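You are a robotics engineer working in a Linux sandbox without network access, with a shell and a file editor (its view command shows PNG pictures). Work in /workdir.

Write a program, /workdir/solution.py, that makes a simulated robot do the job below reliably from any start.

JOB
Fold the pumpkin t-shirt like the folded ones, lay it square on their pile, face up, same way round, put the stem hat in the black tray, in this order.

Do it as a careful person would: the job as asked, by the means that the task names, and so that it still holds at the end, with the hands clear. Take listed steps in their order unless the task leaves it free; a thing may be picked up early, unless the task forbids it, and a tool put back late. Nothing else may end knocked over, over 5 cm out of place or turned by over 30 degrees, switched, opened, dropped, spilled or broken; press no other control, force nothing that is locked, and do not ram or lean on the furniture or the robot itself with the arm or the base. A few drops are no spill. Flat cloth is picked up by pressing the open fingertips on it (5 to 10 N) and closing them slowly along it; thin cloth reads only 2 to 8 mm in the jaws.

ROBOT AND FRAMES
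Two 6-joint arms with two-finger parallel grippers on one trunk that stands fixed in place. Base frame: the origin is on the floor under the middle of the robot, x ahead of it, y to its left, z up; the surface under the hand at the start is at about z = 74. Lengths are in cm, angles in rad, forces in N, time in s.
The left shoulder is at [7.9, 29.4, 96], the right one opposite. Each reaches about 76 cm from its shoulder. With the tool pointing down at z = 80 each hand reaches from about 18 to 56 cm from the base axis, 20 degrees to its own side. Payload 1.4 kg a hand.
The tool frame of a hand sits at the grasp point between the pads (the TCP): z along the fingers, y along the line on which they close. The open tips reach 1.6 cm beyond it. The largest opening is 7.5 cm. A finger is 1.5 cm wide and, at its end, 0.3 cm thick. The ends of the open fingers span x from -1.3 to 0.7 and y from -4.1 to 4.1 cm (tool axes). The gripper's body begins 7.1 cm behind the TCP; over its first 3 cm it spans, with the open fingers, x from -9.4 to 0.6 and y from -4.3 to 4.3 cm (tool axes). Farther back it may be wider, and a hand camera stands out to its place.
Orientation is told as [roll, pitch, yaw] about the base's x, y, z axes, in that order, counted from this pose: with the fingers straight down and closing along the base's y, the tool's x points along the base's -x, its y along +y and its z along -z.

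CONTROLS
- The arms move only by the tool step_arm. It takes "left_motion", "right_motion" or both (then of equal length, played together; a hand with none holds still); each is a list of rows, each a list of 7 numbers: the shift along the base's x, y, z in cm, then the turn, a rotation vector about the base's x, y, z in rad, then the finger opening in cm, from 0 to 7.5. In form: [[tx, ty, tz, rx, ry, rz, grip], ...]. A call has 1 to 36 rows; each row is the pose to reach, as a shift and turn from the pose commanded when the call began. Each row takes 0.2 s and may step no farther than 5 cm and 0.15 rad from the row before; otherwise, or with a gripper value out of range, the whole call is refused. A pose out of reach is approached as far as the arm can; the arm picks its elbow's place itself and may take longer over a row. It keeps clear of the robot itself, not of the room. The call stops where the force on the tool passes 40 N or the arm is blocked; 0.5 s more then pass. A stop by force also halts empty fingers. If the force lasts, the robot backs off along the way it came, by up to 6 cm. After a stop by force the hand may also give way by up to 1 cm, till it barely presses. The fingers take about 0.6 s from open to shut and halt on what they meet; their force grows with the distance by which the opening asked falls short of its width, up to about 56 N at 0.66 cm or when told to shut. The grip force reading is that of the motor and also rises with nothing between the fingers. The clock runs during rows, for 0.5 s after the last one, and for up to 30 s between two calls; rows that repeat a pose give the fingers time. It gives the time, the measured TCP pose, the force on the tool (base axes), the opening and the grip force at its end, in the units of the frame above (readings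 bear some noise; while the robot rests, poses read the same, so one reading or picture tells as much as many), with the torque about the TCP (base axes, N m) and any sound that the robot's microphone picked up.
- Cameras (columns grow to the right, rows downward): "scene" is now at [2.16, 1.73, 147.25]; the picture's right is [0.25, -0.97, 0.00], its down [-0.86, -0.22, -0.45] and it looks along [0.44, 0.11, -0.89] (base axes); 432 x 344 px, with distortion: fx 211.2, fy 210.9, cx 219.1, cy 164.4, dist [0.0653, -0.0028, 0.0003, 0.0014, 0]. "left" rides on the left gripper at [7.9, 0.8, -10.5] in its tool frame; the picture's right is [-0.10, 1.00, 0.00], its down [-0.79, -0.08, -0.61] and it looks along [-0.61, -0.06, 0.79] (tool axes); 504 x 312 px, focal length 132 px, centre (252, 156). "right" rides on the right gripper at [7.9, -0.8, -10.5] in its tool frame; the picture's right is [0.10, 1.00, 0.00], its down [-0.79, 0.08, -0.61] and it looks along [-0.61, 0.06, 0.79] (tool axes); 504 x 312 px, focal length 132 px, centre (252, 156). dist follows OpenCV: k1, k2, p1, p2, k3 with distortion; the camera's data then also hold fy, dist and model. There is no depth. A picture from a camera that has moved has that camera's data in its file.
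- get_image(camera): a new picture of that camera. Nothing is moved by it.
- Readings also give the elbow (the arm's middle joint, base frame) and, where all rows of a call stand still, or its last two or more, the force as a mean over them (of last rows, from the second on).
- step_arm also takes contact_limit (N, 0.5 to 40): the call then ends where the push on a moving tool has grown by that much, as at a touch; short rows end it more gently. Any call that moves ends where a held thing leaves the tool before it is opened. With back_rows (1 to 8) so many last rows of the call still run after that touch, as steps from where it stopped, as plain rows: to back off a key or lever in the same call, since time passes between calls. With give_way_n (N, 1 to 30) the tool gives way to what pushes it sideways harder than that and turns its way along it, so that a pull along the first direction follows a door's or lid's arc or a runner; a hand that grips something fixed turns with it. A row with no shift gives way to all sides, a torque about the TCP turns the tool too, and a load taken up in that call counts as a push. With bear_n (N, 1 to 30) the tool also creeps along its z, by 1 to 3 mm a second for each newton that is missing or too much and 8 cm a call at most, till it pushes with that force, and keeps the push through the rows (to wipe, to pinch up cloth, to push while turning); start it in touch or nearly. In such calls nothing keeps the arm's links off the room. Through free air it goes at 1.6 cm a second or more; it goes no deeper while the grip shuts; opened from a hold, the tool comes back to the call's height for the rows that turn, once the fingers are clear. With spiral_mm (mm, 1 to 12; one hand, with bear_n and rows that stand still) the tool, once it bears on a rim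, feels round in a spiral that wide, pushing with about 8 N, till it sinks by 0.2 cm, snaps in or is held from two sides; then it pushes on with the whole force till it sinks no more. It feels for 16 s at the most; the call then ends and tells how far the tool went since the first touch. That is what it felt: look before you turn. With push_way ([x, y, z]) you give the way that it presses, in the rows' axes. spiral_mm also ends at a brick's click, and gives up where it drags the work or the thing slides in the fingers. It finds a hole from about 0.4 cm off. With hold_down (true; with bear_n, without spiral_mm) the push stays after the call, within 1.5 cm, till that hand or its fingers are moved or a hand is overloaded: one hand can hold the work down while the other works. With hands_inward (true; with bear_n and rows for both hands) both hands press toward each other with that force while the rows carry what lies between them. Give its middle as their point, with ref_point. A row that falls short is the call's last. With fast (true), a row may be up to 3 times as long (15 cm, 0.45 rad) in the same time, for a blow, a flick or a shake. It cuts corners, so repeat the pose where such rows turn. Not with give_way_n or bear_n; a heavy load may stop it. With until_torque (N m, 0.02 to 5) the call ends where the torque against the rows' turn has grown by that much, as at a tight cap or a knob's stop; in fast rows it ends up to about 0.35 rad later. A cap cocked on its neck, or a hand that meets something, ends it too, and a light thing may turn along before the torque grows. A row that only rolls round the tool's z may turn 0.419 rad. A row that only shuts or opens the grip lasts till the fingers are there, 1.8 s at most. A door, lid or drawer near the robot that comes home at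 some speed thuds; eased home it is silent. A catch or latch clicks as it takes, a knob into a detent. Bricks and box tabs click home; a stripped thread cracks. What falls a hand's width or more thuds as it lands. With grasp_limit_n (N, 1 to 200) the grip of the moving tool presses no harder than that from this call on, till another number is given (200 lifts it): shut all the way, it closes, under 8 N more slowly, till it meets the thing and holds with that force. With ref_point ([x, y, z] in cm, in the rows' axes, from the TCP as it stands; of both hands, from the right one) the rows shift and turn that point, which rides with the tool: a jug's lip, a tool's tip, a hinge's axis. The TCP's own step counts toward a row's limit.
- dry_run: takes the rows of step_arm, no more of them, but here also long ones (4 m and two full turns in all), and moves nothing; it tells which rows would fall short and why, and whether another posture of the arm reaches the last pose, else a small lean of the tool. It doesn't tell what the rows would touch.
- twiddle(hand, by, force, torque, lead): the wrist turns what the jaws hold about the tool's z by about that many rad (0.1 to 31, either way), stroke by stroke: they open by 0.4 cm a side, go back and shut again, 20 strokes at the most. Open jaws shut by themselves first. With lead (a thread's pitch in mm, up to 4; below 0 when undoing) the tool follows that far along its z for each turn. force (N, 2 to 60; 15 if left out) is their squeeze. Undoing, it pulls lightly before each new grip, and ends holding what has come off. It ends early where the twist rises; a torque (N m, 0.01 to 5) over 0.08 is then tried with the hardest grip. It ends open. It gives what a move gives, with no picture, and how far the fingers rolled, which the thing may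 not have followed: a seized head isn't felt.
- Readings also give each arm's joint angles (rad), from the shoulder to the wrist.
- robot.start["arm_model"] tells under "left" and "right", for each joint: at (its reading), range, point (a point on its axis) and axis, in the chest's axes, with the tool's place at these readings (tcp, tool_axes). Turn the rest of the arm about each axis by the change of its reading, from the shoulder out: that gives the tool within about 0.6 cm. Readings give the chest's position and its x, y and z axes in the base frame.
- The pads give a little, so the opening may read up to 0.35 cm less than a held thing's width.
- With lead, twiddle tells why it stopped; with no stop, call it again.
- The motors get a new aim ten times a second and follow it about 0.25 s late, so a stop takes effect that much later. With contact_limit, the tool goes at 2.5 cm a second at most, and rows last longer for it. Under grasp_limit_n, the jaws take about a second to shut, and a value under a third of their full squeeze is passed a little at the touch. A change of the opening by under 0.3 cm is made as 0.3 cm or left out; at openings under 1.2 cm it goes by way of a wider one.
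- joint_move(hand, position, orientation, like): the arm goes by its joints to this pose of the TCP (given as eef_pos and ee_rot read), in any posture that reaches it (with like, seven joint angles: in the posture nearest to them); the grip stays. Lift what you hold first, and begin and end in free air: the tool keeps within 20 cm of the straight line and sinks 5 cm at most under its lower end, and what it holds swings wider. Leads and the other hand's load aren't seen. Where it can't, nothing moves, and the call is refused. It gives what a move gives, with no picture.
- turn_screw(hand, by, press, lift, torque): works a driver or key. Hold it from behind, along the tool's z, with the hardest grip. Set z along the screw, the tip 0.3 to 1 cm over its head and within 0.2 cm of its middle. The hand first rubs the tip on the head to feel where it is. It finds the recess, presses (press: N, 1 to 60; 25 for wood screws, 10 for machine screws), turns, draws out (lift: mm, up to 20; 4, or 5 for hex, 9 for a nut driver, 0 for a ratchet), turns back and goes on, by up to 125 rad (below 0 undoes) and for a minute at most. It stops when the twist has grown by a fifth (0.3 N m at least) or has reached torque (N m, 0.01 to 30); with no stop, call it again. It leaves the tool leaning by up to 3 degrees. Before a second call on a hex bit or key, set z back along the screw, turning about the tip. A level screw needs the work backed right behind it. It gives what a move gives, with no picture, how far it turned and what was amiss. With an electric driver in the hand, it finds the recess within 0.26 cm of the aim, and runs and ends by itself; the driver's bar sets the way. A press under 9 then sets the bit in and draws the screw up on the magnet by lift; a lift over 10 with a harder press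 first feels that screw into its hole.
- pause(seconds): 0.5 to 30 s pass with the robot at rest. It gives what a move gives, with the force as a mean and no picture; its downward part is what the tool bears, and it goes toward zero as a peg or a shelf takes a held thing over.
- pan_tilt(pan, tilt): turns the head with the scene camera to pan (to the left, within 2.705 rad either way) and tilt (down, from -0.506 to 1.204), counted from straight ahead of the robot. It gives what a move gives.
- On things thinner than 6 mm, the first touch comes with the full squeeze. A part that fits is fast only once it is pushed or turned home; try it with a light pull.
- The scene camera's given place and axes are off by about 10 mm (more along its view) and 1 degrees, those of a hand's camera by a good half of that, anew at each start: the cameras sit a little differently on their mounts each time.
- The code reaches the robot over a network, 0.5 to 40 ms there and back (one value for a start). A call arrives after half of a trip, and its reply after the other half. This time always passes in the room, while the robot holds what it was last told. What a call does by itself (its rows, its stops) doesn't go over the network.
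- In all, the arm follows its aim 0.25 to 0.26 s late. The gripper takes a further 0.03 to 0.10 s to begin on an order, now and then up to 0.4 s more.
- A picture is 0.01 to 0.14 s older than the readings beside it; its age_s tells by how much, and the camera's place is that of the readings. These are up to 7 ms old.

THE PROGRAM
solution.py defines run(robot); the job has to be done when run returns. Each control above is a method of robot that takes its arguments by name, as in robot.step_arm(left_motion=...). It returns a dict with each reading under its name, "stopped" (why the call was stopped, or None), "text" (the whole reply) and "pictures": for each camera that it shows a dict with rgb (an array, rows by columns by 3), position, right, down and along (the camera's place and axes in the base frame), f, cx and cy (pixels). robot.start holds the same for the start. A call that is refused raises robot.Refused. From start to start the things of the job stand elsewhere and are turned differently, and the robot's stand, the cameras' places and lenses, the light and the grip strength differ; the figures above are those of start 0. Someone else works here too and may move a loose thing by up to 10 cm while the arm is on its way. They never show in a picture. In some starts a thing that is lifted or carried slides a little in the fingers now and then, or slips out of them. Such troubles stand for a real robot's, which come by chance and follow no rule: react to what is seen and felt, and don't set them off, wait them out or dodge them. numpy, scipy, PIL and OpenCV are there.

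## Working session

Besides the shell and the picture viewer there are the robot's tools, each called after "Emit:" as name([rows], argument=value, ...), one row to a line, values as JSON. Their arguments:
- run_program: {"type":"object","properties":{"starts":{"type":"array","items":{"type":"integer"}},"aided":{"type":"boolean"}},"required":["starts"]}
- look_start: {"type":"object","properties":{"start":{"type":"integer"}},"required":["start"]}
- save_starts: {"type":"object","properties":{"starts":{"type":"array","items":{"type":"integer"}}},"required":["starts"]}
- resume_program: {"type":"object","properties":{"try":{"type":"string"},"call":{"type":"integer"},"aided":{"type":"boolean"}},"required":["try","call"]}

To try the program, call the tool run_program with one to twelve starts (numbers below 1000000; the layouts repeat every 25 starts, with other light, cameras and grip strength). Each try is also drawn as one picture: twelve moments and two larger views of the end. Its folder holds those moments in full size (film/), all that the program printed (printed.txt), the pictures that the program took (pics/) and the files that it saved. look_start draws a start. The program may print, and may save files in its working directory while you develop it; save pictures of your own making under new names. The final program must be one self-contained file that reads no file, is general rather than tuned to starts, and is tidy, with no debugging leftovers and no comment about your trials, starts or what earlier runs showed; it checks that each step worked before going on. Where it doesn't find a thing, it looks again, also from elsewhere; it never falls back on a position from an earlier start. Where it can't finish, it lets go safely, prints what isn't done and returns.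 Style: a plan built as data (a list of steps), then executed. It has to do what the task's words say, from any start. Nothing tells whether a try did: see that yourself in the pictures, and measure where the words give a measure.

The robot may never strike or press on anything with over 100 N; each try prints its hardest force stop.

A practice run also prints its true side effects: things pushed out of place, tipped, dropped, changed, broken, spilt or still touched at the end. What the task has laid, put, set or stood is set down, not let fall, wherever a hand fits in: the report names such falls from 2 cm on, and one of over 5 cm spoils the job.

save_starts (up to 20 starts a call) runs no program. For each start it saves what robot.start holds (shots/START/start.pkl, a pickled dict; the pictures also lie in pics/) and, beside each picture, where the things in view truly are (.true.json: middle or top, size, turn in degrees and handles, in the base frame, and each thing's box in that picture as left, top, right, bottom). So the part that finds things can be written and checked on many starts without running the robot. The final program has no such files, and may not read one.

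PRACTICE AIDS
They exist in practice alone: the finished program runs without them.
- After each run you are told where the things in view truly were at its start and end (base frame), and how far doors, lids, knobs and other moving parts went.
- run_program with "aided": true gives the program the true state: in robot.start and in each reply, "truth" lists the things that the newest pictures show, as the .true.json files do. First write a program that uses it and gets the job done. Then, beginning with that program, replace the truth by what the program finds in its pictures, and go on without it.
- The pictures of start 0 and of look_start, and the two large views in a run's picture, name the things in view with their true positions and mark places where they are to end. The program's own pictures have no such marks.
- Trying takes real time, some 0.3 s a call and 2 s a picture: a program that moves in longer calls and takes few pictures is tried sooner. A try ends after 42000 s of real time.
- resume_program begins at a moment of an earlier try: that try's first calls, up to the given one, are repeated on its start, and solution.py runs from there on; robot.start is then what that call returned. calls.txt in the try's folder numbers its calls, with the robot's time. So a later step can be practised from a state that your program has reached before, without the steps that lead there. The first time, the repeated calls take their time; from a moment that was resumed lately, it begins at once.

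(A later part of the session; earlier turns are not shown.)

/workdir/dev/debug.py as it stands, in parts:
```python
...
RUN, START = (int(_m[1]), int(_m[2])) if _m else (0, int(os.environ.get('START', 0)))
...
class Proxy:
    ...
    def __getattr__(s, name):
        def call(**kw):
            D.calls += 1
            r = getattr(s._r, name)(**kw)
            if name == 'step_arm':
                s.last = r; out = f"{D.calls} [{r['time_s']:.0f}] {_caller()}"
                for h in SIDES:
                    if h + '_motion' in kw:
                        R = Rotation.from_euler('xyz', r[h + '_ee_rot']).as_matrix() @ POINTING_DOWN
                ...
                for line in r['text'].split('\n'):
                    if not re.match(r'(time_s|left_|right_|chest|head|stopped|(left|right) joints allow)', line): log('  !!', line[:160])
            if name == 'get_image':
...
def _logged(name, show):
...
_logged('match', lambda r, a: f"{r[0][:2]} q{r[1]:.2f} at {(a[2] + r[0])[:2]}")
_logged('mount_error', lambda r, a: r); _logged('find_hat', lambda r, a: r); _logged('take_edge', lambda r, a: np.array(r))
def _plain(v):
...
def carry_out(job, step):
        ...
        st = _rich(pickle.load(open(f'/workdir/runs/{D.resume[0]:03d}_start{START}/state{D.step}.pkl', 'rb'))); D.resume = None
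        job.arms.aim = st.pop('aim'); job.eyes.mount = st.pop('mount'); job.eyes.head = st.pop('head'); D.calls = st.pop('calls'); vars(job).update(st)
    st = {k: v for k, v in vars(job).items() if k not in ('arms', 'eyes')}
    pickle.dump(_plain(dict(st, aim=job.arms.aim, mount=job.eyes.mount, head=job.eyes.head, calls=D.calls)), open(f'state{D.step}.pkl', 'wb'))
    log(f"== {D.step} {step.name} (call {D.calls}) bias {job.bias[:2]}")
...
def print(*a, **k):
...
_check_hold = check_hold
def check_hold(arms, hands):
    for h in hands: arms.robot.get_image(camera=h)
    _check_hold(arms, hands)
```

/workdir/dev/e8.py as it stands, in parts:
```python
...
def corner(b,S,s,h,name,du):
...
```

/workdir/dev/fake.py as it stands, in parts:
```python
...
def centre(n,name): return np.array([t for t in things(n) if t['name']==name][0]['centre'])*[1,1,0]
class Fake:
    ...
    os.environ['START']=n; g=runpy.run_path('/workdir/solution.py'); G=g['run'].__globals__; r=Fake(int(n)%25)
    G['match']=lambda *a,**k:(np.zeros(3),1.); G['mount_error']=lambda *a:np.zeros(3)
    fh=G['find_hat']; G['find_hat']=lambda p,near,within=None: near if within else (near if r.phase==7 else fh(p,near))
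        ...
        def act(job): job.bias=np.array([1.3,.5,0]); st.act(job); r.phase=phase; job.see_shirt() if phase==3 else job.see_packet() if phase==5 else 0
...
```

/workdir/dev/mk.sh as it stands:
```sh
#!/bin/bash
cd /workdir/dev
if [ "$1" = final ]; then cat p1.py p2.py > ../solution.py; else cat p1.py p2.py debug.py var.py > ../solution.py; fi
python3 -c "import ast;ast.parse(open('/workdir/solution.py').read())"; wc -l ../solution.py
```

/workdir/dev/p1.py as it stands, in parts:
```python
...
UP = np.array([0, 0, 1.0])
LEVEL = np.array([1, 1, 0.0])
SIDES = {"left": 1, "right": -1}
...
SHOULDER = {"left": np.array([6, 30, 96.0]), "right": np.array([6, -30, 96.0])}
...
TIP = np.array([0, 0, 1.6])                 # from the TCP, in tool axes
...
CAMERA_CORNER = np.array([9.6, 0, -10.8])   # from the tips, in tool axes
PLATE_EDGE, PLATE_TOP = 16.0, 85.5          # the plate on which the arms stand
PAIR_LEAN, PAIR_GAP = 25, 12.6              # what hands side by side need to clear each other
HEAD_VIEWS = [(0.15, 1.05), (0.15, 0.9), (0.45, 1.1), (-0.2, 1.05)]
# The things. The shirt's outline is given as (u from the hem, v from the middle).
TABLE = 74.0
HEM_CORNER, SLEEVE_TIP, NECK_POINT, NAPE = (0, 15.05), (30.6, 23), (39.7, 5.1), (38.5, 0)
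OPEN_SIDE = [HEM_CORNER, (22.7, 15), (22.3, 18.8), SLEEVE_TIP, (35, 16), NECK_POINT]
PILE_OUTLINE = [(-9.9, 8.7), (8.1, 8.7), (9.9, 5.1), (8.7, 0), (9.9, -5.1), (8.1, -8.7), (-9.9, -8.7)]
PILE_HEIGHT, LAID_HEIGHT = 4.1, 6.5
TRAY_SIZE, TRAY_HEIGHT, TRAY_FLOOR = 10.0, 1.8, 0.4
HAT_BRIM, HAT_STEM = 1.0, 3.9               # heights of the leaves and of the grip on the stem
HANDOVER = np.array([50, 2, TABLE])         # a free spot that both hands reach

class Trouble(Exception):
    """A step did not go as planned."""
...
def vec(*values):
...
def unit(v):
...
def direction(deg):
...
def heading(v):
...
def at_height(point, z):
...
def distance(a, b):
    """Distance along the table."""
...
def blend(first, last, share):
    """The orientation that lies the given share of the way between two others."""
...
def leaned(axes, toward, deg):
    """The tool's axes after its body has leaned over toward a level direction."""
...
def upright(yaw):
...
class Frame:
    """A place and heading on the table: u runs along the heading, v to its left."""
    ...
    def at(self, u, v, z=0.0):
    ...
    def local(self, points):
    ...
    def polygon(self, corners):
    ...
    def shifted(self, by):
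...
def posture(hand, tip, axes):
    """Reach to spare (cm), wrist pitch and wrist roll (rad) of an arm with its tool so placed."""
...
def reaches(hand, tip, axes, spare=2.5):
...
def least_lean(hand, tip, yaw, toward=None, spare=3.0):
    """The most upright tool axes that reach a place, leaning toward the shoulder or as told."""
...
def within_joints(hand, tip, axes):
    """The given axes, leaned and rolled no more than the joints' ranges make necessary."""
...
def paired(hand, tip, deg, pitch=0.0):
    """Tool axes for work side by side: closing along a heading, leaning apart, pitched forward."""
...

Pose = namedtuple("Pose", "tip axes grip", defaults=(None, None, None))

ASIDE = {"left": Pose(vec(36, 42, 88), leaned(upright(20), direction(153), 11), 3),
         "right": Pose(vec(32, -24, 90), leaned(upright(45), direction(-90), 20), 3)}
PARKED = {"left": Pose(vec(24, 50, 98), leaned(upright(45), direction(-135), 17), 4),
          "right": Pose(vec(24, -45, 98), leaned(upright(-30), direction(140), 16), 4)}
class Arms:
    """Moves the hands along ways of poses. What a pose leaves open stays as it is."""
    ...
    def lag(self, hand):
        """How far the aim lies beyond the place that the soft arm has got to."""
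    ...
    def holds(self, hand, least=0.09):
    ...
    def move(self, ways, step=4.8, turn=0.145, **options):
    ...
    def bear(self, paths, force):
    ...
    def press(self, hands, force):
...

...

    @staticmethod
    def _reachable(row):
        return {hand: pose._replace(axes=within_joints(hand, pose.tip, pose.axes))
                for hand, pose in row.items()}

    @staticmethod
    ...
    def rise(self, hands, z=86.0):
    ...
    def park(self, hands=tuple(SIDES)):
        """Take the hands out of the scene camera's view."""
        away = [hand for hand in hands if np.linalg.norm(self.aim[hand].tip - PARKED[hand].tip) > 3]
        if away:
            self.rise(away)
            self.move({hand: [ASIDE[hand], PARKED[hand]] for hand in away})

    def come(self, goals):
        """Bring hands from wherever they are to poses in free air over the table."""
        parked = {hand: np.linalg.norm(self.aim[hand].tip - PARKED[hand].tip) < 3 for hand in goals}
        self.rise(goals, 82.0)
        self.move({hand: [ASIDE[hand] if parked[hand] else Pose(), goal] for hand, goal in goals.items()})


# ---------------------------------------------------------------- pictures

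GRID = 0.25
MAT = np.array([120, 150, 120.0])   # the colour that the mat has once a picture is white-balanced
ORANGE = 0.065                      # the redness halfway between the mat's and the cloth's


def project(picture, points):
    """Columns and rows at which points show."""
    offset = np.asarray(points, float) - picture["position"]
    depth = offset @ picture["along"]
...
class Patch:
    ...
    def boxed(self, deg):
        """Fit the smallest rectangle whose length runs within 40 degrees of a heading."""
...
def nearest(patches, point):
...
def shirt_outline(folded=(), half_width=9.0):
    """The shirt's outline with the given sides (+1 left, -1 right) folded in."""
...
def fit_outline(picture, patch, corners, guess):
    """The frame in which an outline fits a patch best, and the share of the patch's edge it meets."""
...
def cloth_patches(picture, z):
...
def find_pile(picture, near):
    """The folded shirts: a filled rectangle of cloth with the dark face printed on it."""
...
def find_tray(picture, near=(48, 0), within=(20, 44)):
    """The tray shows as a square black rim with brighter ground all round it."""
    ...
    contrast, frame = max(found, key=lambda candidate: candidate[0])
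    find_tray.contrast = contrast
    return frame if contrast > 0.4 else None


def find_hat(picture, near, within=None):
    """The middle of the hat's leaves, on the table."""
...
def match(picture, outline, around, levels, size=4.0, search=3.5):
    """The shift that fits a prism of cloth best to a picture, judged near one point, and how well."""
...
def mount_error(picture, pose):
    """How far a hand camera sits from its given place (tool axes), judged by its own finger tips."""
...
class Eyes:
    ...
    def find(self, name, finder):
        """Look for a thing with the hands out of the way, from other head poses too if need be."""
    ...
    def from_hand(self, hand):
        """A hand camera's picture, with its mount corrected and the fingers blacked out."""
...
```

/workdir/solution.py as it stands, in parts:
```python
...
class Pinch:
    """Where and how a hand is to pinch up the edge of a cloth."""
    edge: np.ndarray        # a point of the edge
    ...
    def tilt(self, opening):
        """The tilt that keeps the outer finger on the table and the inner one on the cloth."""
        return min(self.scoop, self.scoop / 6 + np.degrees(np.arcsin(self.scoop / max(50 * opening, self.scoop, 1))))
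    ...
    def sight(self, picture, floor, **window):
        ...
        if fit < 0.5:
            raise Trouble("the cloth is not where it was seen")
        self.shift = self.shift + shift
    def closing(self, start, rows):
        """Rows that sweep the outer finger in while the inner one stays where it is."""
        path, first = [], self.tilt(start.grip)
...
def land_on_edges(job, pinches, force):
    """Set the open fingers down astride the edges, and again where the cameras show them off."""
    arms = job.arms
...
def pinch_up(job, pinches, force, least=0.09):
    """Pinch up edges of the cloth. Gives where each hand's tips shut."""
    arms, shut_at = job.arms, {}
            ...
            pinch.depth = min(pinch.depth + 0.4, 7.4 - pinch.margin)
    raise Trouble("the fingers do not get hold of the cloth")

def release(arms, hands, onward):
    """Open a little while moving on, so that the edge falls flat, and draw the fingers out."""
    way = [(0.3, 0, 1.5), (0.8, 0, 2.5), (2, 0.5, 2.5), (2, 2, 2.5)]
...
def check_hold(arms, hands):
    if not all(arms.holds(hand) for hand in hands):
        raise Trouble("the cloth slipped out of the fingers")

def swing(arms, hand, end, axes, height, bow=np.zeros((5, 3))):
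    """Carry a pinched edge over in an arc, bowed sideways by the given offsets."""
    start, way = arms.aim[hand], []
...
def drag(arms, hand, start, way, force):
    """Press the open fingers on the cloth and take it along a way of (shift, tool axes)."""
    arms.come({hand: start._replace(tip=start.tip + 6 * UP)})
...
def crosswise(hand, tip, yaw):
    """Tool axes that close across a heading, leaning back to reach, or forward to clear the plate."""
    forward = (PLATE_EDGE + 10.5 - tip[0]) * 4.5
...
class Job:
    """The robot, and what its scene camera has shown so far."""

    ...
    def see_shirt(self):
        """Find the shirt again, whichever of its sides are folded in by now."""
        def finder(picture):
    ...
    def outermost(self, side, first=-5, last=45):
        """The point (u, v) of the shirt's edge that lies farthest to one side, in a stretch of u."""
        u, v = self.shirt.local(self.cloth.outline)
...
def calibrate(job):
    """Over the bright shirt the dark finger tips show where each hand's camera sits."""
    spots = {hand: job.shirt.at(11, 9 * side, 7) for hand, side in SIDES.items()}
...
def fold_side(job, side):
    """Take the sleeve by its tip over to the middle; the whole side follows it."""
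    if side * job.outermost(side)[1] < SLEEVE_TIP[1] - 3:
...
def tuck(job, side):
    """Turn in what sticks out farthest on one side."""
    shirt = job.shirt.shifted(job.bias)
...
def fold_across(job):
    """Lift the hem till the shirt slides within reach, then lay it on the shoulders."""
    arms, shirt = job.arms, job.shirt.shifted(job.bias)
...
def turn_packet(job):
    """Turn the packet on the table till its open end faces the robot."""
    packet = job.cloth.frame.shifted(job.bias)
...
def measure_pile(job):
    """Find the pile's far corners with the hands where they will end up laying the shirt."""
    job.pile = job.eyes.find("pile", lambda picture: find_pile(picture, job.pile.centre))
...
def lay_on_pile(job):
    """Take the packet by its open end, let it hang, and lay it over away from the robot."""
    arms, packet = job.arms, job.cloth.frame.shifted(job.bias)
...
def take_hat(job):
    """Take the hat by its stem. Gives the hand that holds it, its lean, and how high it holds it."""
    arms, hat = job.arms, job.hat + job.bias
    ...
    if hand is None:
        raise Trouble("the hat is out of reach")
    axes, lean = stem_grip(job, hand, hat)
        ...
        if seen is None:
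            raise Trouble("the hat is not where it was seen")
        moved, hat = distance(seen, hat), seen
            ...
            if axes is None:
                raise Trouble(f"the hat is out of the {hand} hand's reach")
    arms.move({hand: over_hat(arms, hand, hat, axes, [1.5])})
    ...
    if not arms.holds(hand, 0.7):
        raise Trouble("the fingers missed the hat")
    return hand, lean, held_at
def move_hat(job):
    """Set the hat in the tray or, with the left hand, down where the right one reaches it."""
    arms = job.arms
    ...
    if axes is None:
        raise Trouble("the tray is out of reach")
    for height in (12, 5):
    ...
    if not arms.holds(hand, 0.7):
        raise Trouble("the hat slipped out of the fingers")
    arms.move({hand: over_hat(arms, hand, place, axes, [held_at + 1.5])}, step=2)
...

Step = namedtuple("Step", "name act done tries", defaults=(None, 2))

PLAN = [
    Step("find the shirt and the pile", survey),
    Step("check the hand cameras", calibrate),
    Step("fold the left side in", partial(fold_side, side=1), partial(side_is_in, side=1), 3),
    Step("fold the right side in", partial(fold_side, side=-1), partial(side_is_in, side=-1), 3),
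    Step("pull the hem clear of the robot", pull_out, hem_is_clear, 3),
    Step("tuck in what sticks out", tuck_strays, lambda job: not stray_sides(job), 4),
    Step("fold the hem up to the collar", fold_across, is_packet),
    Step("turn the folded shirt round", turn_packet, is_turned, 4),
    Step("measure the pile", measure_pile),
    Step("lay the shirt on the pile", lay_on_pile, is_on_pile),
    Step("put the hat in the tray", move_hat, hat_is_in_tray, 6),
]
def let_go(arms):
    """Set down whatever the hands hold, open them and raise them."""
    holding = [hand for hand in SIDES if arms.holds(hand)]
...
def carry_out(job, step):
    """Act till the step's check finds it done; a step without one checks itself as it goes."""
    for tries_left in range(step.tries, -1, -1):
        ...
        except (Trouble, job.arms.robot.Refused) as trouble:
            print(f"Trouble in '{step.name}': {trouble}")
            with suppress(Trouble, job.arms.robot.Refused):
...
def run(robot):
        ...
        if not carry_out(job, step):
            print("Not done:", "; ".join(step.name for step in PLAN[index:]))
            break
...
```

```bash
cd /workdir/dev; cp p1.py old_p1_20.py; cp p2.py old_p2_20.py; python3 - <<'EOF'
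s=open('p1.py').read()
def rep(a,b):
    global s
    assert s.count(a)==1,(a,s.count(a)); s=s.replace(a,b)
rep("    find_tray.contrast = contrast\n","")
rep("PAIR_LEAN, PAIR_GAP = 25, 12.6              # what","PAIR_LEAN, PAIR_GAP = 29, 11.2              # what")
rep("TABLE = 74.0\n","TABLE = 74.0\nFLOOR = TABLE + 0.7                         # where the sagging arms meet the table, as they read it\n")
rep('''    @staticmethod
    def _reachable(row):
        return {hand: pose._replace(axes=within_joints(hand, pose.tip, pose.axes))
                for hand, pose in row.items()}
''','''    def _reachable(self, row):
        """The row with the hands far enough apart and leaning as their joints need."""
        left, right = (row.get(hand, self.aim[hand]).tip for hand in SIDES)
        lack = max(0, PAIR_GAP - distance(left, right)) * unit((left - right) * LEVEL) / len(row)
        tips = {hand: pose.tip + SIDES[hand] * lack for hand, pose in row.items()}
        return {hand: Pose(tips[hand], within_joints(hand, tips[hand], pose.axes), pose.grip)
                for hand, pose in row.items()}
''')
rep('''        away = [hand for hand in hands if np.linalg.norm(self.aim[hand].tip - PARKED[hand].tip) > 3]
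        if away:
            self.rise(away)
            self.move({hand: [ASIDE[hand], PARKED[hand]] for hand in away})
''','''        away = [hand for hand in hands if not self.parked(hand)]
        if away:
            self.rise(away)
            self.move({hand: [ASIDE[hand], PARKED[hand]] for hand in away})
        for hand in away:
            aim = self.aim[hand]
            self.aim[hand] = aim._replace(tip=at_height(aim.tip, self.pose(hand).tip[2] + SAG))

    def parked(self, hand):
        return distance(self.aim[hand].tip, PARKED[hand].tip) < 3
''')
rep('''        parked = {hand: np.linalg.norm(self.aim[hand].tip - PARKED[hand].tip) < 3 for hand in goals}
        self.rise(goals, 82.0)
        self.move({hand: [ASIDE[hand] if parked[hand] else Pose(), goal] for hand, goal in goals.items()})
''','''        self.rise(goals, 82.0)
        self.move({hand: [ASIDE[hand] if self.parked(hand) else Pose(), goal]
                   for hand, goal in goals.items()})

    def settle(self, ways, **options):
        """Move so that the hands themselves, not just their aims, get to the poses."""
        self.move({hand: [pose._replace(tip=pose.tip + self.lag(hand)) for pose in way]
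                   for hand, way in ways.items()}, **options)

    def nudge(self, shifts, **options):
        """Move along ways that are given as shifts from where the hands are."""
        self.move({hand: [Pose(self.aim[hand].tip + shift) for shift in way]
                   for hand, way in shifts.items()}, **options)
''')
rep("PLATE_EDGE, PLATE_TOP =","SAG = 0.7                                   # how far under its aim a hand comes to rest\nPLATE_EDGE, PLATE_TOP =")
rep('''Pose = namedtuple("Pose", "tip axes grip", defaults=(None, None, None))
''','''class Pose(namedtuple("Pose", "tip axes grip", defaults=(None, None, None))):
    def raised(self, by):
        return self._replace(tip=self.tip + by * UP)

''')
open('p1.py','w').write(s)
EOF
cat > p2.py <<'EOF'


# ---------------------------------------------------------------- handling cloth

@dataclass
class Pinch:
    """Where and how a hand is to pinch up the edge of a cloth."""
    edge: np.ndarray        # a point of the edge
    inward: np.ndarray      # the way from there into the cloth
    axes: np.ndarray
    outline: np.ndarray     # to know the cloth by in the hand's pictures
    depth: float            # how far inside the edge the inner finger lands
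    margin: float = 1.4     # how far outside it the outer finger lands
    thickness: float = 0.3
    scoop: float = 0.0      # how far the hand tips back as it shuts, to get under all the layers
    shift: np.ndarray = field(default_factory=lambda: np.zeros(3))  # as the hand's camera finds it

    @property
    def opening(self):
        return self.depth + self.margin

    def tilt(self, opening):
        """The tilt that keeps the outer finger on the table and the inner one on the cloth."""
        step = 0.7 * self.thickness
        return min(self.scoop, 5 + np.degrees(np.arcsin(step / max(opening, step))))

    def pose(self, above, opening=None):
        middle = self.edge + self.shift + self.inward * (self.depth - self.margin) / 2
        return Pose(at_height(middle, TABLE + 0.2 + self.thickness + above),
                    leaned(self.axes, -self.inward, self.tilt(self.opening)), opening or self.opening)

    def sight(self, picture, floor, **window):
        shift, fit = match(picture, self.outline + self.shift, self.edge + self.shift,
                           (floor, floor + self.thickness), **window)
        if fit < 0.5:
            raise Trouble("the cloth is not where it was seen")
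        self.shift = self.shift + shift

    def closing(self, start, rows):
        """Rows that sweep the outer finger in while the inner one stays where it is."""
        def inner_finger(opening, tilt):
            slope = self.inward * np.cos(np.radians(tilt)) - UP * np.sin(np.radians(tilt))
            return (opening + 0.3 * (opening > 0)) / 2 * slope

        path, first = [], self.tilt(start.grip)
        tilt = first
        for row in range(1, rows + 4):
            opening = start.grip * max(0, 1 - row / rows)
            tilt = min(tilt + 4, self.tilt(opening))
            path.append(Pose(start.tip + inner_finger(start.grip, first) - inner_finger(opening, tilt),
                             leaned(start.axes, -self.inward, tilt - first), opening))
        return path


def land_on_edges(job, pinches, force):
    """Set the open fingers down astride the edges, and again where the cameras show them off."""
    arms = job.arms
    arms.settle({hand: [pinch.pose(3, 5.5)] for hand, pinch in pinches.items()}, step=4)
    for hand, pinch in pinches.items():
        pinch.sight(job.eyes.from_hand(hand), FLOOR)
    arms.settle({hand: [pinch.pose(2.7), pinch.pose(1.4)] for hand, pinch in pinches.items()})
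    off = list(pinches)
    for tries_left in (2, 1, 0):
        arms.press(off, force)
        misses = {}
        for hand in off:
            pinch, tip = pinches[hand], arms.pose(hand).tip
            floor = tip[2] - pinch.opening / 2 * np.sin(np.radians(pinch.tilt(pinch.opening)))
            pinch.sight(job.eyes.from_hand(hand), floor)
            short, aside = Frame(tip, heading(pinch.inward)).local(pinch.pose(0).tip)
            if not (-0.6 < short < 0.4 and abs(aside) < 0.6 * len(pinches) + 0.1):
                misses[hand] = (pinch.pose(0).tip - tip) * LEVEL
        if not (misses and tries_left):
            return
        arms.nudge({hand: [3.5 * UP, 3.5 * UP + miss, 2.3 * UP + miss] for hand, miss in misses.items()})
        off = list(misses)


def pinch_up(job, pinches, force, least=0.09):
    """Pinch up edges of the cloth. Gives where each hand's tips shut."""
    arms, shut_at = job.arms, {}
    arms.come({hand: pinch.pose(8, 5.5) for hand, pinch in pinches.items()})
    for hand, pinch in pinches.items():
        pinch.sight(job.eyes.from_hand(hand), FLOOR, size=7, search=5.5)
    for _ in range(3):
        land_on_edges(job, pinches, force)
        rows = max(int(pinch.opening / (0.35 if pinch.scoop > 20 else 0.7)) for pinch in pinches.values())
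        arms.bear({hand: pinch.closing(arms.aim[hand], rows) for hand, pinch in pinches.items()}, force)
        shut_at.update({hand: arms.pose(hand).tip for hand in pinches})
        arms.nudge({hand: [(1.5 - arms.lag(hand)[2]) * UP + 0.3 * pinch.inward] * 2
                    for hand, pinch in pinches.items()}, **GRASP)
        pinches = {hand: pinch for hand, pinch in pinches.items() if not arms.holds(hand, least)}
        if not pinches:
            return shut_at
        arms.move({hand: [Pose(grip=5.5)] * 3 for hand in pinches})
        for pinch in pinches.values():
            pinch.depth = min(pinch.depth + 0.6 * pinch.thickness + 0.2, 7.4 - pinch.margin)
    raise Trouble("the fingers do not get hold of the cloth")


GRASP = {}


def release(arms, hands, onward):
    """Open a little while moving on, so that the edge falls flat, and draw the fingers out."""
    way = [(0.3, 0, 1.5), (0.8, 0, 2.5), (2, 0.5, 2.5), (2, 2, 2.5)]
    paths = {hand: [Pose(arms.aim[hand].tip + on * onward + up * UP, grip=grip) for on, up, grip in way]
             for hand in hands}
    for hand, path in paths.items():
        path.append(Pose(path[-1].tip - 4 * arms.aim[hand].axes[:, 2]))
    arms.move(paths, step=1.5)


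def check_hold(arms, hands):
    if not all(arms.holds(hand) for hand in hands):
        raise Trouble("the cloth slipped out of the fingers")


def swing(arms, hand, end, axes, height, bow=np.zeros((5, 3))):
    """Carry a pinched edge over in an arc, bowed sideways by the given offsets."""
    start, way = arms.aim[hand], []
    for share in np.linspace(0, 1, 15)[1:]:
        tip = (start.tip + (end - start.tip) * (1 - np.cos(np.pi * share)) / 2
               + UP * height * np.sin(np.pi * share)
               + [np.interp(share, (0, 0.3, 0.55, 0.8, 1), offsets) for offsets in bow.T])
        way.append(Pose(tip, blend(start.axes, axes, min(1, 2 * share))))
    arms.move({hand: way + way[-1:]}, step=2.6, turn=0.13)
    check_hold(arms, [hand])


class Pair:
    """Both hands side by side in a frame: a gap apart, with their middle at an offset from its axis."""

    def __init__(self, job, frame, gap, offset=0.0):
        self.arms, self.eyes = job.arms, job.eyes
        self.frame, self.gap, self.offset = frame, gap, offset
        self.skew = 0.0     # how much farther on the left hand has to go, and the right one less far

    def carry(self, way, step=2.5):
        """Go along a way of (u, height, pitch). An edge between the hands is kept taut."""
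        strain = (self.arms.lag("left") - self.arms.lag("right")) @ self.frame.v / 2
        paths = {hand: [] for hand in SIDES}
        for u, z, pitch in way:
            for hand, side in SIDES.items():
                tip = self.frame.at(u + side * self.skew, self.offset + side * (self.gap / 2 - strain), z)
                paths[hand].append(Pose(tip, paired(hand, tip, self.frame.deg, pitch)))
        self.arms.settle(paths, step=step, turn=0.13)

    def sight(self, outline, corner, thickness, **window):
        """Move the frame to where the hand cameras find an outline, each by the corner on its side."""
        shifts = []
        for hand, side in SIDES.items():
            shift, fit = match(self.eyes.from_hand(hand), self.frame.polygon(outline),
                               self.frame.at(corner[0], side * corner[1]),
                               (FLOOR, FLOOR + thickness), **window)
            if fit > 0.5:
                shifts.append(shift)
        if shifts:
            self.frame = self.frame.shifted(np.mean(shifts, axis=0))
            self.skew = np.clip((shifts[0] - shifts[-1]) @ self.frame.u / 2, -1.2, 1.2)

    def let_fall(self):
        release(self.arms, SIDES, self.frame.u)
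        self.arms.nudge({hand: [6 * side * self.frame.v + 3 * UP - 3 * self.frame.u]
                         for hand, side in SIDES.items()})


def take_edge(job, frame, width, force, least=0.09, **settings):
    """Pinch up, near its corners, an edge that runs across a frame's origin. Gives the pair of hands."""
    outline = frame.polygon([(0, width / 2), (20, width / 2), (20, -width / 2), (0, -width / 2)])
    edges = {hand: frame.at(0, side * max(width / 2 - 2.4, PAIR_GAP / 2)) for hand, side in SIDES.items()}
    pinches = {hand: Pinch(edge, frame.u, paired(hand, edge, frame.deg), outline, **settings)
               for hand, edge in edges.items()}
    shut_at = pinch_up(job, pinches, force, least)
    frame = frame.shifted(np.mean([pinch.shift for pinch in pinches.values()], axis=0))
    offset = frame.local(list(shut_at.values()))[1].mean()
    return Pair(job, frame, distance(*shut_at.values()) + STRETCH, offset)


def drag(arms, hand, start, way, force):
    """Press the open fingers on the cloth and take it along a way of (shift, tool axes)."""
    arms.come({hand: start.raised(6)})
    arms.settle({hand: [start.raised(1.4)]})
    arms.press([hand], force)
    here = arms.aim[hand].tip
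    arms.move({hand: [Pose(here + shift, axes) for shift, axes in way + way[-1:]]},
              step=0.8, turn=0.13, bear_n=force, push_way=[0, 0, -1])
    arms.nudge({hand: [4 * UP, 5 * UP - 4 * arms.aim[hand].axes[:, 2]]})


def crosswise(hand, tip, yaw):
    """Tool axes that close across a heading, leaning back to reach, or forward to clear the plate."""
    forward = (PLATE_EDGE + 10.5 - tip[0]) * 4.5
    if forward > 0:
        return leaned(upright(yaw), direction(yaw), min(forward, 33))
    return least_lean(hand, tip, yaw, -direction(yaw))


# ---------------------------------------------------------------- the steps

HALF_WIDTH = 9.0                            # of the folded shirt
SLEEVE_GRIP, SLEEVE_END, SLEEVE_ARC = (29.6, 22.5), 0.5, 8.8
SLEEVE_BOW = (0, -3, -2, 2, 1.5)            # toward the hem first, so that its corner goes over too
STRETCH = 3.0                               # how much farther apart the hands aim than they hold an edge
HEM_CLEAR = 24.0                            # the least x at which hands side by side can work
HEM_SCOOP, HEM_APEX, HEM_SHORT, HEM_DROP = 15, 19.5, 1.4, 2.8
BITE_DEPTH, BITE_SCOOP, BITE_LEAST = 2.8, 30, 0.4
LAY_START, LAY_END, LAY_DROP = -10.5, 7.0, 6.8


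class Job:
    """The robot, and what its scene camera has shown so far."""

    def __init__(self, robot):
        self.arms = Arms(robot)
        self.eyes = Eyes(robot, self.arms)
        self.bias = np.zeros(3)     # from where the scene camera sees a thing to where the hands find it
        self.shirt = None           # frame of the shirt, at the middle of its hem
        self.folded = ()            # its sides that are folded in
        self.cloth = None           # the patch that it covers
        self.turned = False
        self.pile = None            # the patch of the pile
        self.pile_frame = None      # where the hands find the pile
        self.pile_skew = 0.0
        self.tray = self.hat = None

    def see_shirt(self):
        """Find the shirt again, whichever of its sides are folded in by now."""
        def finder(picture):
            patch = nearest(cloth_patches(picture, 0.5), self.shirt.at(20, 0))
            if patch is None or patch.area < 450:
                return None
            fits = {folded: fit_outline(picture, patch, shirt_outline(folded), self.shirt)
                    for folded in ((), (1,), (1, -1))}
            folded = max(fits, key=lambda folded: fits[folded][1])
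            frame, share = fits[folded]
            return (frame, folded, patch) if share > 0.4 else None

        self.shirt, self.folded, self.cloth = self.eyes.find("shirt", finder)

    def see_packet(self):
        def finder(picture):
            patches = [patch for patch in cloth_patches(picture, 1.3)
                       if distance(patch.centre, self.pile.centre) > 12]
            patch = nearest(patches, self.cloth.centre)
            return patch and patch.boxed(0)

        self.cloth = self.eyes.find("shirt", finder)

    def outermost(self, side, first=-5, last=45):
        """The point (u, v) of the shirt's edge that lies farthest to one side, in a stretch of u."""
        u, v = self.shirt.local(self.cloth.outline)
        index = np.argmax(np.where((first < u) & (u < last), side * v, -99))
        return u[index], v[index]


def survey(job):
    job.shirt, job.cloth = job.eyes.find("shirt", find_spread_shirt)
    job.pile = job.eyes.find("pile", lambda picture: find_pile(picture, job.cloth.centre))


def calibrate(job):
    """Over the bright shirt the dark finger tips show where each hand's camera sits."""
    spots = {hand: job.shirt.at(11, 9 * side, 7) for hand, side in SIDES.items()}
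    job.arms.come({hand: Pose(tip, least_lean(hand, tip, 0), 5.5) for hand, tip in spots.items()})
    for hand in SIDES:
        error = mount_error(job.eyes.picture(hand), job.arms.pose(hand))
        if error is not None:
            job.eyes.mount[hand] = error


def side_is_in(job, side):
    job.see_shirt()
    return side * job.outermost(side, first=14)[1] < HALF_WIDTH + 4.5


def sight_collar(job, hand, pose):
    """Learn where a hand finds the collar from a pose; the arms' readings err by their posture."""
    job.arms.come({hand: pose.raised(4)})
    job.arms.settle({hand: [pose]})
    picture = job.eyes.from_hand(hand)
    for size, search in ((10, 5), (8, 2)):
        shirt = job.shirt.shifted(job.bias)
        shift, fit = match(picture, shirt.polygon(shirt_outline(job.folded)), shirt.at(*NAPE),
                           (FLOOR, FLOOR + 0.3), size, search)
        if fit < 0.5:
            raise Trouble("the collar is not where it was seen")
        job.bias = job.bias + shift


def fold_side(job, side):
    """Take the sleeve by its tip over to the middle; the whole side follows it."""
    if side * job.outermost(side)[1] < SLEEVE_TIP[1] - 3:
        return tuck(job, side)
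    (u, v), shirt = SLEEVE_GRIP, job.shirt.shifted(job.bias)
    edge, middle = shirt.at(u, side * v), shirt.at(u, 0, 3.5)
    hand, yaw = "left", shirt.deg
    if side < 0 and distance(middle, SHOULDER["right"]) < distance(edge, SHOULDER["left"]) + 1:
        hand = "right"
    elif side < 0:
        yaw += np.clip(2.5 * edge[1], -27, 0)
    axes = least_lean(hand, middle + max(SLEEVE_BOW) * shirt.u, shirt.deg, spare=2.5)
    sight_collar(job, hand, Pose(middle + 3.5 * shirt.u, axes, 1.5))
    shirt = job.shirt.shifted(job.bias)
    edge = shirt.at(u, side * v)
    pinch_up(job, {hand: Pinch(edge, direction(yaw - 90 * side), crosswise(hand, edge, yaw),
                               shirt.polygon(shirt_outline()), depth=2.3)}, 5)
    swing(job.arms, hand, shirt.at(u, -side * SLEEVE_END, 3.3), axes, SLEEVE_ARC,
          np.outer(SLEEVE_BOW, shirt.u))
    release(job.arms, [hand], -side * shirt.v)


def hem_is_clear(job):
    return (job.shirt.origin + job.bias)[0] > HEM_CLEAR - 1.5


def pull_out(job):
    shirt = job.shirt.shifted(job.bias)
    spot, shift = shirt.at(35.3, 0, 0.6), shirt.u * (HEM_CLEAR - shirt.origin[0])
    axes = crosswise("left", spot + shift, shirt.deg)
    drag(job.arms, "left", Pose(spot, axes, 4.5), [(shift, axes)], 6)
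    job.shirt = job.shirt.shifted(shift)
    job.see_shirt()


def stray_sides(job):
    return [side for side in (1, -1) if side * job.outermost(side)[1] > HALF_WIDTH + 2.7]


def tuck(job, side):
    """Turn in what sticks out farthest on one side."""
    shirt = job.shirt.shifted(job.bias)
    u, v = job.outermost(side)
    edge, across, excess = shirt.at(max(u, 1.5), v), -side * shirt.v, side * v - HALF_WIDTH
    hand = min(SIDES, key=lambda hand: distance(shirt.at(u, v / 2), SHOULDER[hand]))
    pinch = Pinch(edge, across, crosswise(hand, edge, shirt.deg), job.cloth.outline + job.bias, depth=2.3)
    end = pinch_up(job, {hand: pinch}, 5)[hand] + (2 * excess - 4.5) * across + 1.5 * UP
    swing(job.arms, hand, end, crosswise(hand, end, shirt.deg), 0.6 * excess)
    release(job.arms, [hand], across)


def tuck_strays(job):
    tuck(job, stray_sides(job)[0])
    job.see_shirt()


def fold_across(job):
    """Lift the hem till the shirt slides within reach, then lay it on the shoulders."""
    shirt = job.shirt.shifted(job.bias)
    left, right = (job.outermost(side, last=3)[1] for side in (1, -1))
    hem = shirt.shifted(shirt.v * (left + right) / 2)
    pair = take_edge(job, hem, left - right + 0.4, 6, depth=2.4, thickness=0.8, scoop=HEM_SCOOP)
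    job.bias = job.bias + pair.frame.origin - hem.origin
    pair.frame = job.shirt.shifted(job.bias)
    back = HEM_CLEAR - 1.5 - pair.frame.origin[0]
    pair.carry([(2.5, 6, 0), (2, 11, -5), (back, HEM_APEX, -10)])
    check_hold(job.arms, SIDES)
    pair.frame = pair.frame.shifted(pair.frame.u * (back + 45.5 - HEM_APEX - NAPE[0]))
    end = NAPE[0] - HEM_SHORT
    for stop, search in (((end - 11, 13.5, -5), 5.0), ((end - 3.5, 5.5, 0), 3.0)):
        pair.carry([stop])
        pair.sight(shirt_outline((1, -1)), (38.5, 7.5), 0.6, size=search + 1, search=search)
    pair.carry([(end - 1.5, HEM_DROP + 0.8, 0)] + [(end, HEM_DROP, 0)] * 2, 2)
    pair.let_fall()


def is_packet(job):
    job.see_packet()
    return job.cloth.length < 26


def is_turned(job):
    return job.turned and abs(job.cloth.frame.deg) < 9


def turn_packet(job):
    """Turn the packet on the table till its open end faces the robot."""
    packet = job.cloth.frame.shifted(job.bias)
    by = -1.15 * packet.deg if job.turned else -192 - packet.deg
    yaw = heading(packet.origin - SHOULDER["left"]) - by / 2
    shift = vec(41, job.pile.centre[1] + job.bias[1] + 31.5, TABLE) - packet.origin
    drag(job.arms, "left", Pose(packet.at(0, 0, 2), upright(yaw), 7.4),
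         [(shift * share, upright(yaw + by * share)) for share in (0.25, 0.5, 0.75, 1)], 10)
    job.turned = True
    job.arms.move({"left": [Pose(job.arms.aim["left"].tip + 3 * UP, upright(yaw + by / 2))]})
    job.see_packet()


def measure_pile(job):
    """Find the pile's far corners with the hands where they will end up laying the shirt."""
    job.pile = job.eyes.find("pile", lambda picture: find_pile(picture, job.pile.centre))
    pair = Pair(job, job.pile.frame.shifted(job.bias + job.pile.frame.u), 13)
    spots = {hand: pair.frame.at(5, 8 * side, 12) for hand, side in SIDES.items()}
    job.arms.come({hand: Pose(tip, paired(hand, tip, pair.frame.deg), 4) for hand, tip in spots.items()})
    for _ in range(2):
        pair.carry([(LAY_END, LAY_DROP + 0.5, 8)], 4)
        pair.sight(PILE_OUTLINE, (8.5, 7.5), PILE_HEIGHT - 0.5)
    job.pile_frame, job.pile_skew = pair.frame, pair.skew
    job.arms.rise(SIDES, 88)


def lay_on_pile(job):
    """Take the packet by its open end, let it hang, and lay it over away from the robot."""
    packet = job.cloth.frame.shifted(job.bias)
    pair = take_edge(job, packet.shifted(-packet.u * (job.cloth.length / 2 + 0.3)), job.cloth.width + 0.6,
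                     6, BITE_LEAST, depth=BITE_DEPTH, margin=1.0, thickness=1.0, scoop=BITE_SCOOP)
    pair.carry([(3, 6, 0), (4.5, 11, 0)])
    check_hold(job.arms, SIDES)
    pair.carry([(6.5, 16, 0), (9, 21, -5), (9, 24.5, -10)])
    pair.frame = job.pile_frame
    start = max(LAY_START, PLATE_EDGE + 2.3 - pair.frame.origin[0])
    pair.carry([(start + 4, 24.5, -10), (start, 24.5, -10)])
    check_hold(job.arms, SIDES)
    pair.skew = job.pile_skew
    pair.carry([(start, 22, -10), (start + 2.5, 19.7, -5), (-2, 15.3, 0), (3, 10.5, 5)], 2)
    pair.carry([(LAY_END - 0.8, LAY_DROP + 0.8, 8)] + [(LAY_END, LAY_DROP, 8)] * 2, 2)
    pair.let_fall()


def is_on_pile(job):
    """Nothing is left of the shirt where it lay, and the pile shows its face."""
    patches = job.eyes.find("pile", lambda picture: cloth_patches(picture, LAID_HEIGHT) or None)
    stack = nearest(patches, job.pile.centre)
    left_behind = distance(nearest(patches, job.cloth.centre).centre, job.cloth.centre) < 15
    return stack.shows_face and not left_behind


def stem_grip(job, hand, place, leans=range(20, 50, 2)):
    """The tool's axes and lean for holding the hat at a place, with its camera clear of the pile."""
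    straight = heading(place - SHOULDER[hand])
    for swerve in sorted(range(-60, 61, 10), key=abs):
        for lean in leans:
            axes = leaned(upright(straight + swerve), -direction(straight + swerve), lean)
            tip = on_stem(place, axes).tip
            camera = tip + axes @ CAMERA_CORNER
            beside = np.abs(job.pile_frame.local(camera)).max() > HALF_WIDTH + 6
            if reaches(hand, tip, axes) and (beside or camera[2] > TABLE + LAID_HEIGHT + 2.5):
                return axes, lean
    return None, None


def on_stem(place, axes, grip=None):
    return Pose(place + HAT_STEM * UP + axes @ TIP, axes, grip)


def take_hat(job):
    """Take the hat by its stem. Gives the hand that holds it, its lean, and how high it holds it."""
    arms, hat = job.arms, job.hat + job.bias
    hand = next((hand for hand in ("right", "left") if stem_grip(job, hand, hat)[1]), None)
    if hand is None:
        raise Trouble("the hat is out of reach")
    axes, lean = stem_grip(job, hand, hat)
    arms.come({hand: on_stem(hat, axes, 7).raised(12)})
    for height in (12, 4, 4, 4, 4):
        arms.settle({hand: [on_stem(hat, axes).raised(height)]})
        seen = find_hat(job.eyes.from_hand(hand), hat, within=14)
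        if seen is None:
            raise Trouble("the hat is not where it was seen")
        moved, hat = distance(seen, hat), seen
        if height < 12 and moved < 0.8:
            break
        if moved > 2.5:
            axes, lean = stem_grip(job, hand, hat)
            if axes is None:
                raise Trouble(f"the hat is out of the {hand} hand's reach")
    arms.settle({hand: [on_stem(hat, axes).raised(1.5)]})
    for height in (0, -1.3):
        arms.settle({hand: [on_stem(hat, axes, 7).raised(height)] * 2})
        arms.move({hand: [Pose(grip=0)]}, grasp_limit_n=15)
        held_at = arms.pose(hand).tip[2] - on_stem(hat, axes).tip[2]
        arms.nudge({hand: [HAT_CARRY * UP]}, step=1.5)
        if arms.holds(hand, 0.5):
            return hand, lean, held_at
        arms.move({hand: [Pose(grip=7)] * 3})
    raise Trouble("the fingers missed the hat")


def move_hat(job):
    """Set the hat in the tray or, with the left hand, down where the right one reaches it."""
    arms = job.arms
    hand, lean, held_at = take_hat(job)
    place = job.tray.shifted(job.bias).at(0, 0, TRAY_FLOOR) if hand == "right" else HANDOVER
    axes, _ = stem_grip(job, hand, place, [lean])
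    if axes is None:
        raise Trouble("the tray is out of reach")
    for within in (12, 3):
        arms.settle({hand: [on_stem(place, axes).raised(held_at + HAT_CARRY)]}, step=2, turn=0.1)
        tray = hand == "right" and find_tray(job.eyes.from_hand(hand), place, within)
        if tray:
            place = tray.at(0, 0, TRAY_FLOOR)
    if not arms.holds(hand, 0.5):
        raise Trouble("the hat slipped out of the fingers")
    arms.settle({hand: [on_stem(place, axes).raised(held_at + 2)]}, step=2)
    arms.settle({hand: [on_stem(place, axes).raised(held_at - 0.2)] * 2}, step=0.7)
    arms.move({hand: [Pose(grip=5)] * 3}, grasp_limit_n=200)
    arms.nudge({hand: [4 * UP, 13 * UP]})


def hat_is_in_tray(job):
    job.tray = job.eyes.find("tray", find_tray)
    job.hat = job.eyes.find("hat", lambda picture: find_hat(picture, job.tray.origin))
    return np.abs(job.tray.local(job.hat)).max() < 2.8


# ---------------------------------------------------------------- the plan

Step = namedtuple("Step", "name act done tries", defaults=(None, 2))

PLAN = [
    Step("find the shirt and the pile", survey),
    Step("check the hand cameras", calibrate),
    Step("fold the left side in", partial(fold_side, side=1), partial(side_is_in, side=1), 3),
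    Step("fold the right side in", partial(fold_side, side=-1), partial(side_is_in, side=-1), 3),
    Step("pull the hem clear of the robot", pull_out, hem_is_clear, 3),
    Step("tuck in what sticks out", tuck_strays, lambda job: not stray_sides(job), 4),
    Step("fold the hem up to the collar", fold_across, is_packet),
    Step("turn the folded shirt round", turn_packet, is_turned, 4),
    Step("measure the pile", measure_pile),
    Step("lay the shirt on the pile", lay_on_pile, is_on_pile),
    Step("put the hat in the tray", move_hat, hat_is_in_tray, 6),
]


def let_go(arms):
    """Set down whatever the hands hold, open them and raise them."""
    holding = [hand for hand in SIDES if arms.holds(hand)]
    if holding:
        arms.move({hand: [Pose(at_height(arms.aim[hand].tip, TABLE + 2))] for hand in holding},
                  contact_limit=10)
        arms.move({hand: [Pose(grip=5)] * 3 for hand in holding}, grasp_limit_n=200)
    arms.rise(SIDES, 88)


def carry_out(job, step):
    """Act till the step's check finds it done; a step without one checks itself as it goes."""
    for tries_left in range(step.tries, -1, -1):
        try:
            if step.done and step.done(job):
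                return True
            if tries_left:
                step.act(job)
                if not step.done:
                    return True
        except (Trouble, job.arms.robot.Refused) as trouble:
            print(f"Trouble in '{step.name}': {trouble}")
            with suppress(Trouble, job.arms.robot.Refused):
                let_go(job.arms)
    return False


def run(robot):
    job = Job(robot)
    for index, step in enumerate(PLAN):
        if not carry_out(job, step):
            print("Not done:", "; ".join(step.name for step in PLAN[index:]))
            break
    with suppress(Trouble, robot.Refused):
        job.arms.park()
EOF
python3 - <<'EOF'
s=open('p1.py').read()
s=s.replace("HAT_BRIM, HAT_STEM = 1.0, 3.9               # heights of the leaves and of the grip on the stem\n","HAT_BRIM, HAT_STEM = 1.0, 4.3               # heights of the leaves and of the grip on the stem\nHAT_CARRY = 3.8                             # just enough to clear the tray's rim\n")
open('p1.py','w').write(s)
s=open('debug.py').read()
s=s.replace("_logged('take_edge', lambda r, a: np.array(r))","_logged('take_edge', lambda r, a: np.array([r.gap, r.offset])); _logged('find_tray', lambda r, a: r and r.origin[:2])")
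s=s.replace("job.eyes.mount = st.pop('mount');","job.eyes.mount = st.pop('mount'); job.eyes.gains = st.pop('gains');").replace("mount=job.eyes.mount,","mount=job.eyes.mount, gains=job.eyes.gains,")
s=s.replace("r'(time_s|left_|right_|chest|head|stopped|","r'(time_s|left_|right_|chest|head|stopped|stops so|")
s=s.replace("""def check_hold(arms, hands):
    for h in hands: arms""","""def check_hold(arms, hands):
    for h in hands if len(hands) > 1 else (): arms""")
open('debug.py','w').write(s)
s=open('fake.py').read()
s=s.replace("G['mount_error']=lambda *a:np.zeros(3)","G['mount_error']=lambda *a:np.zeros(3); G['white_balance']=lambda p:np.array([1.05,1.22,1.27]); ft=G['find_tray']; G['find_tray']=lambda p,*a: None if a else ft(p)")
open('fake.py','w').write(s)
EOF
cat > var.py <<'EOF'
_k = START % 25
HEM_SCOOP = (15, 0)[_k % 2]
BITE_DEPTH = (2.6, 3.3)[_k // 2 % 2]
if _k % 3 == 0: GRASP = dict(grasp_limit_n=45)
EOF
./mk.sh; python3 fake.py 0 1 3 9 10 11; grep -c . /tmp/f/log.txt; grep "PRINT" /tmp/f/log.txt
```

```text
1222 ../solution.py
0 t 182
1 t 181
3 t 179
9 t 180
10 t 177
11 t 192
278
```

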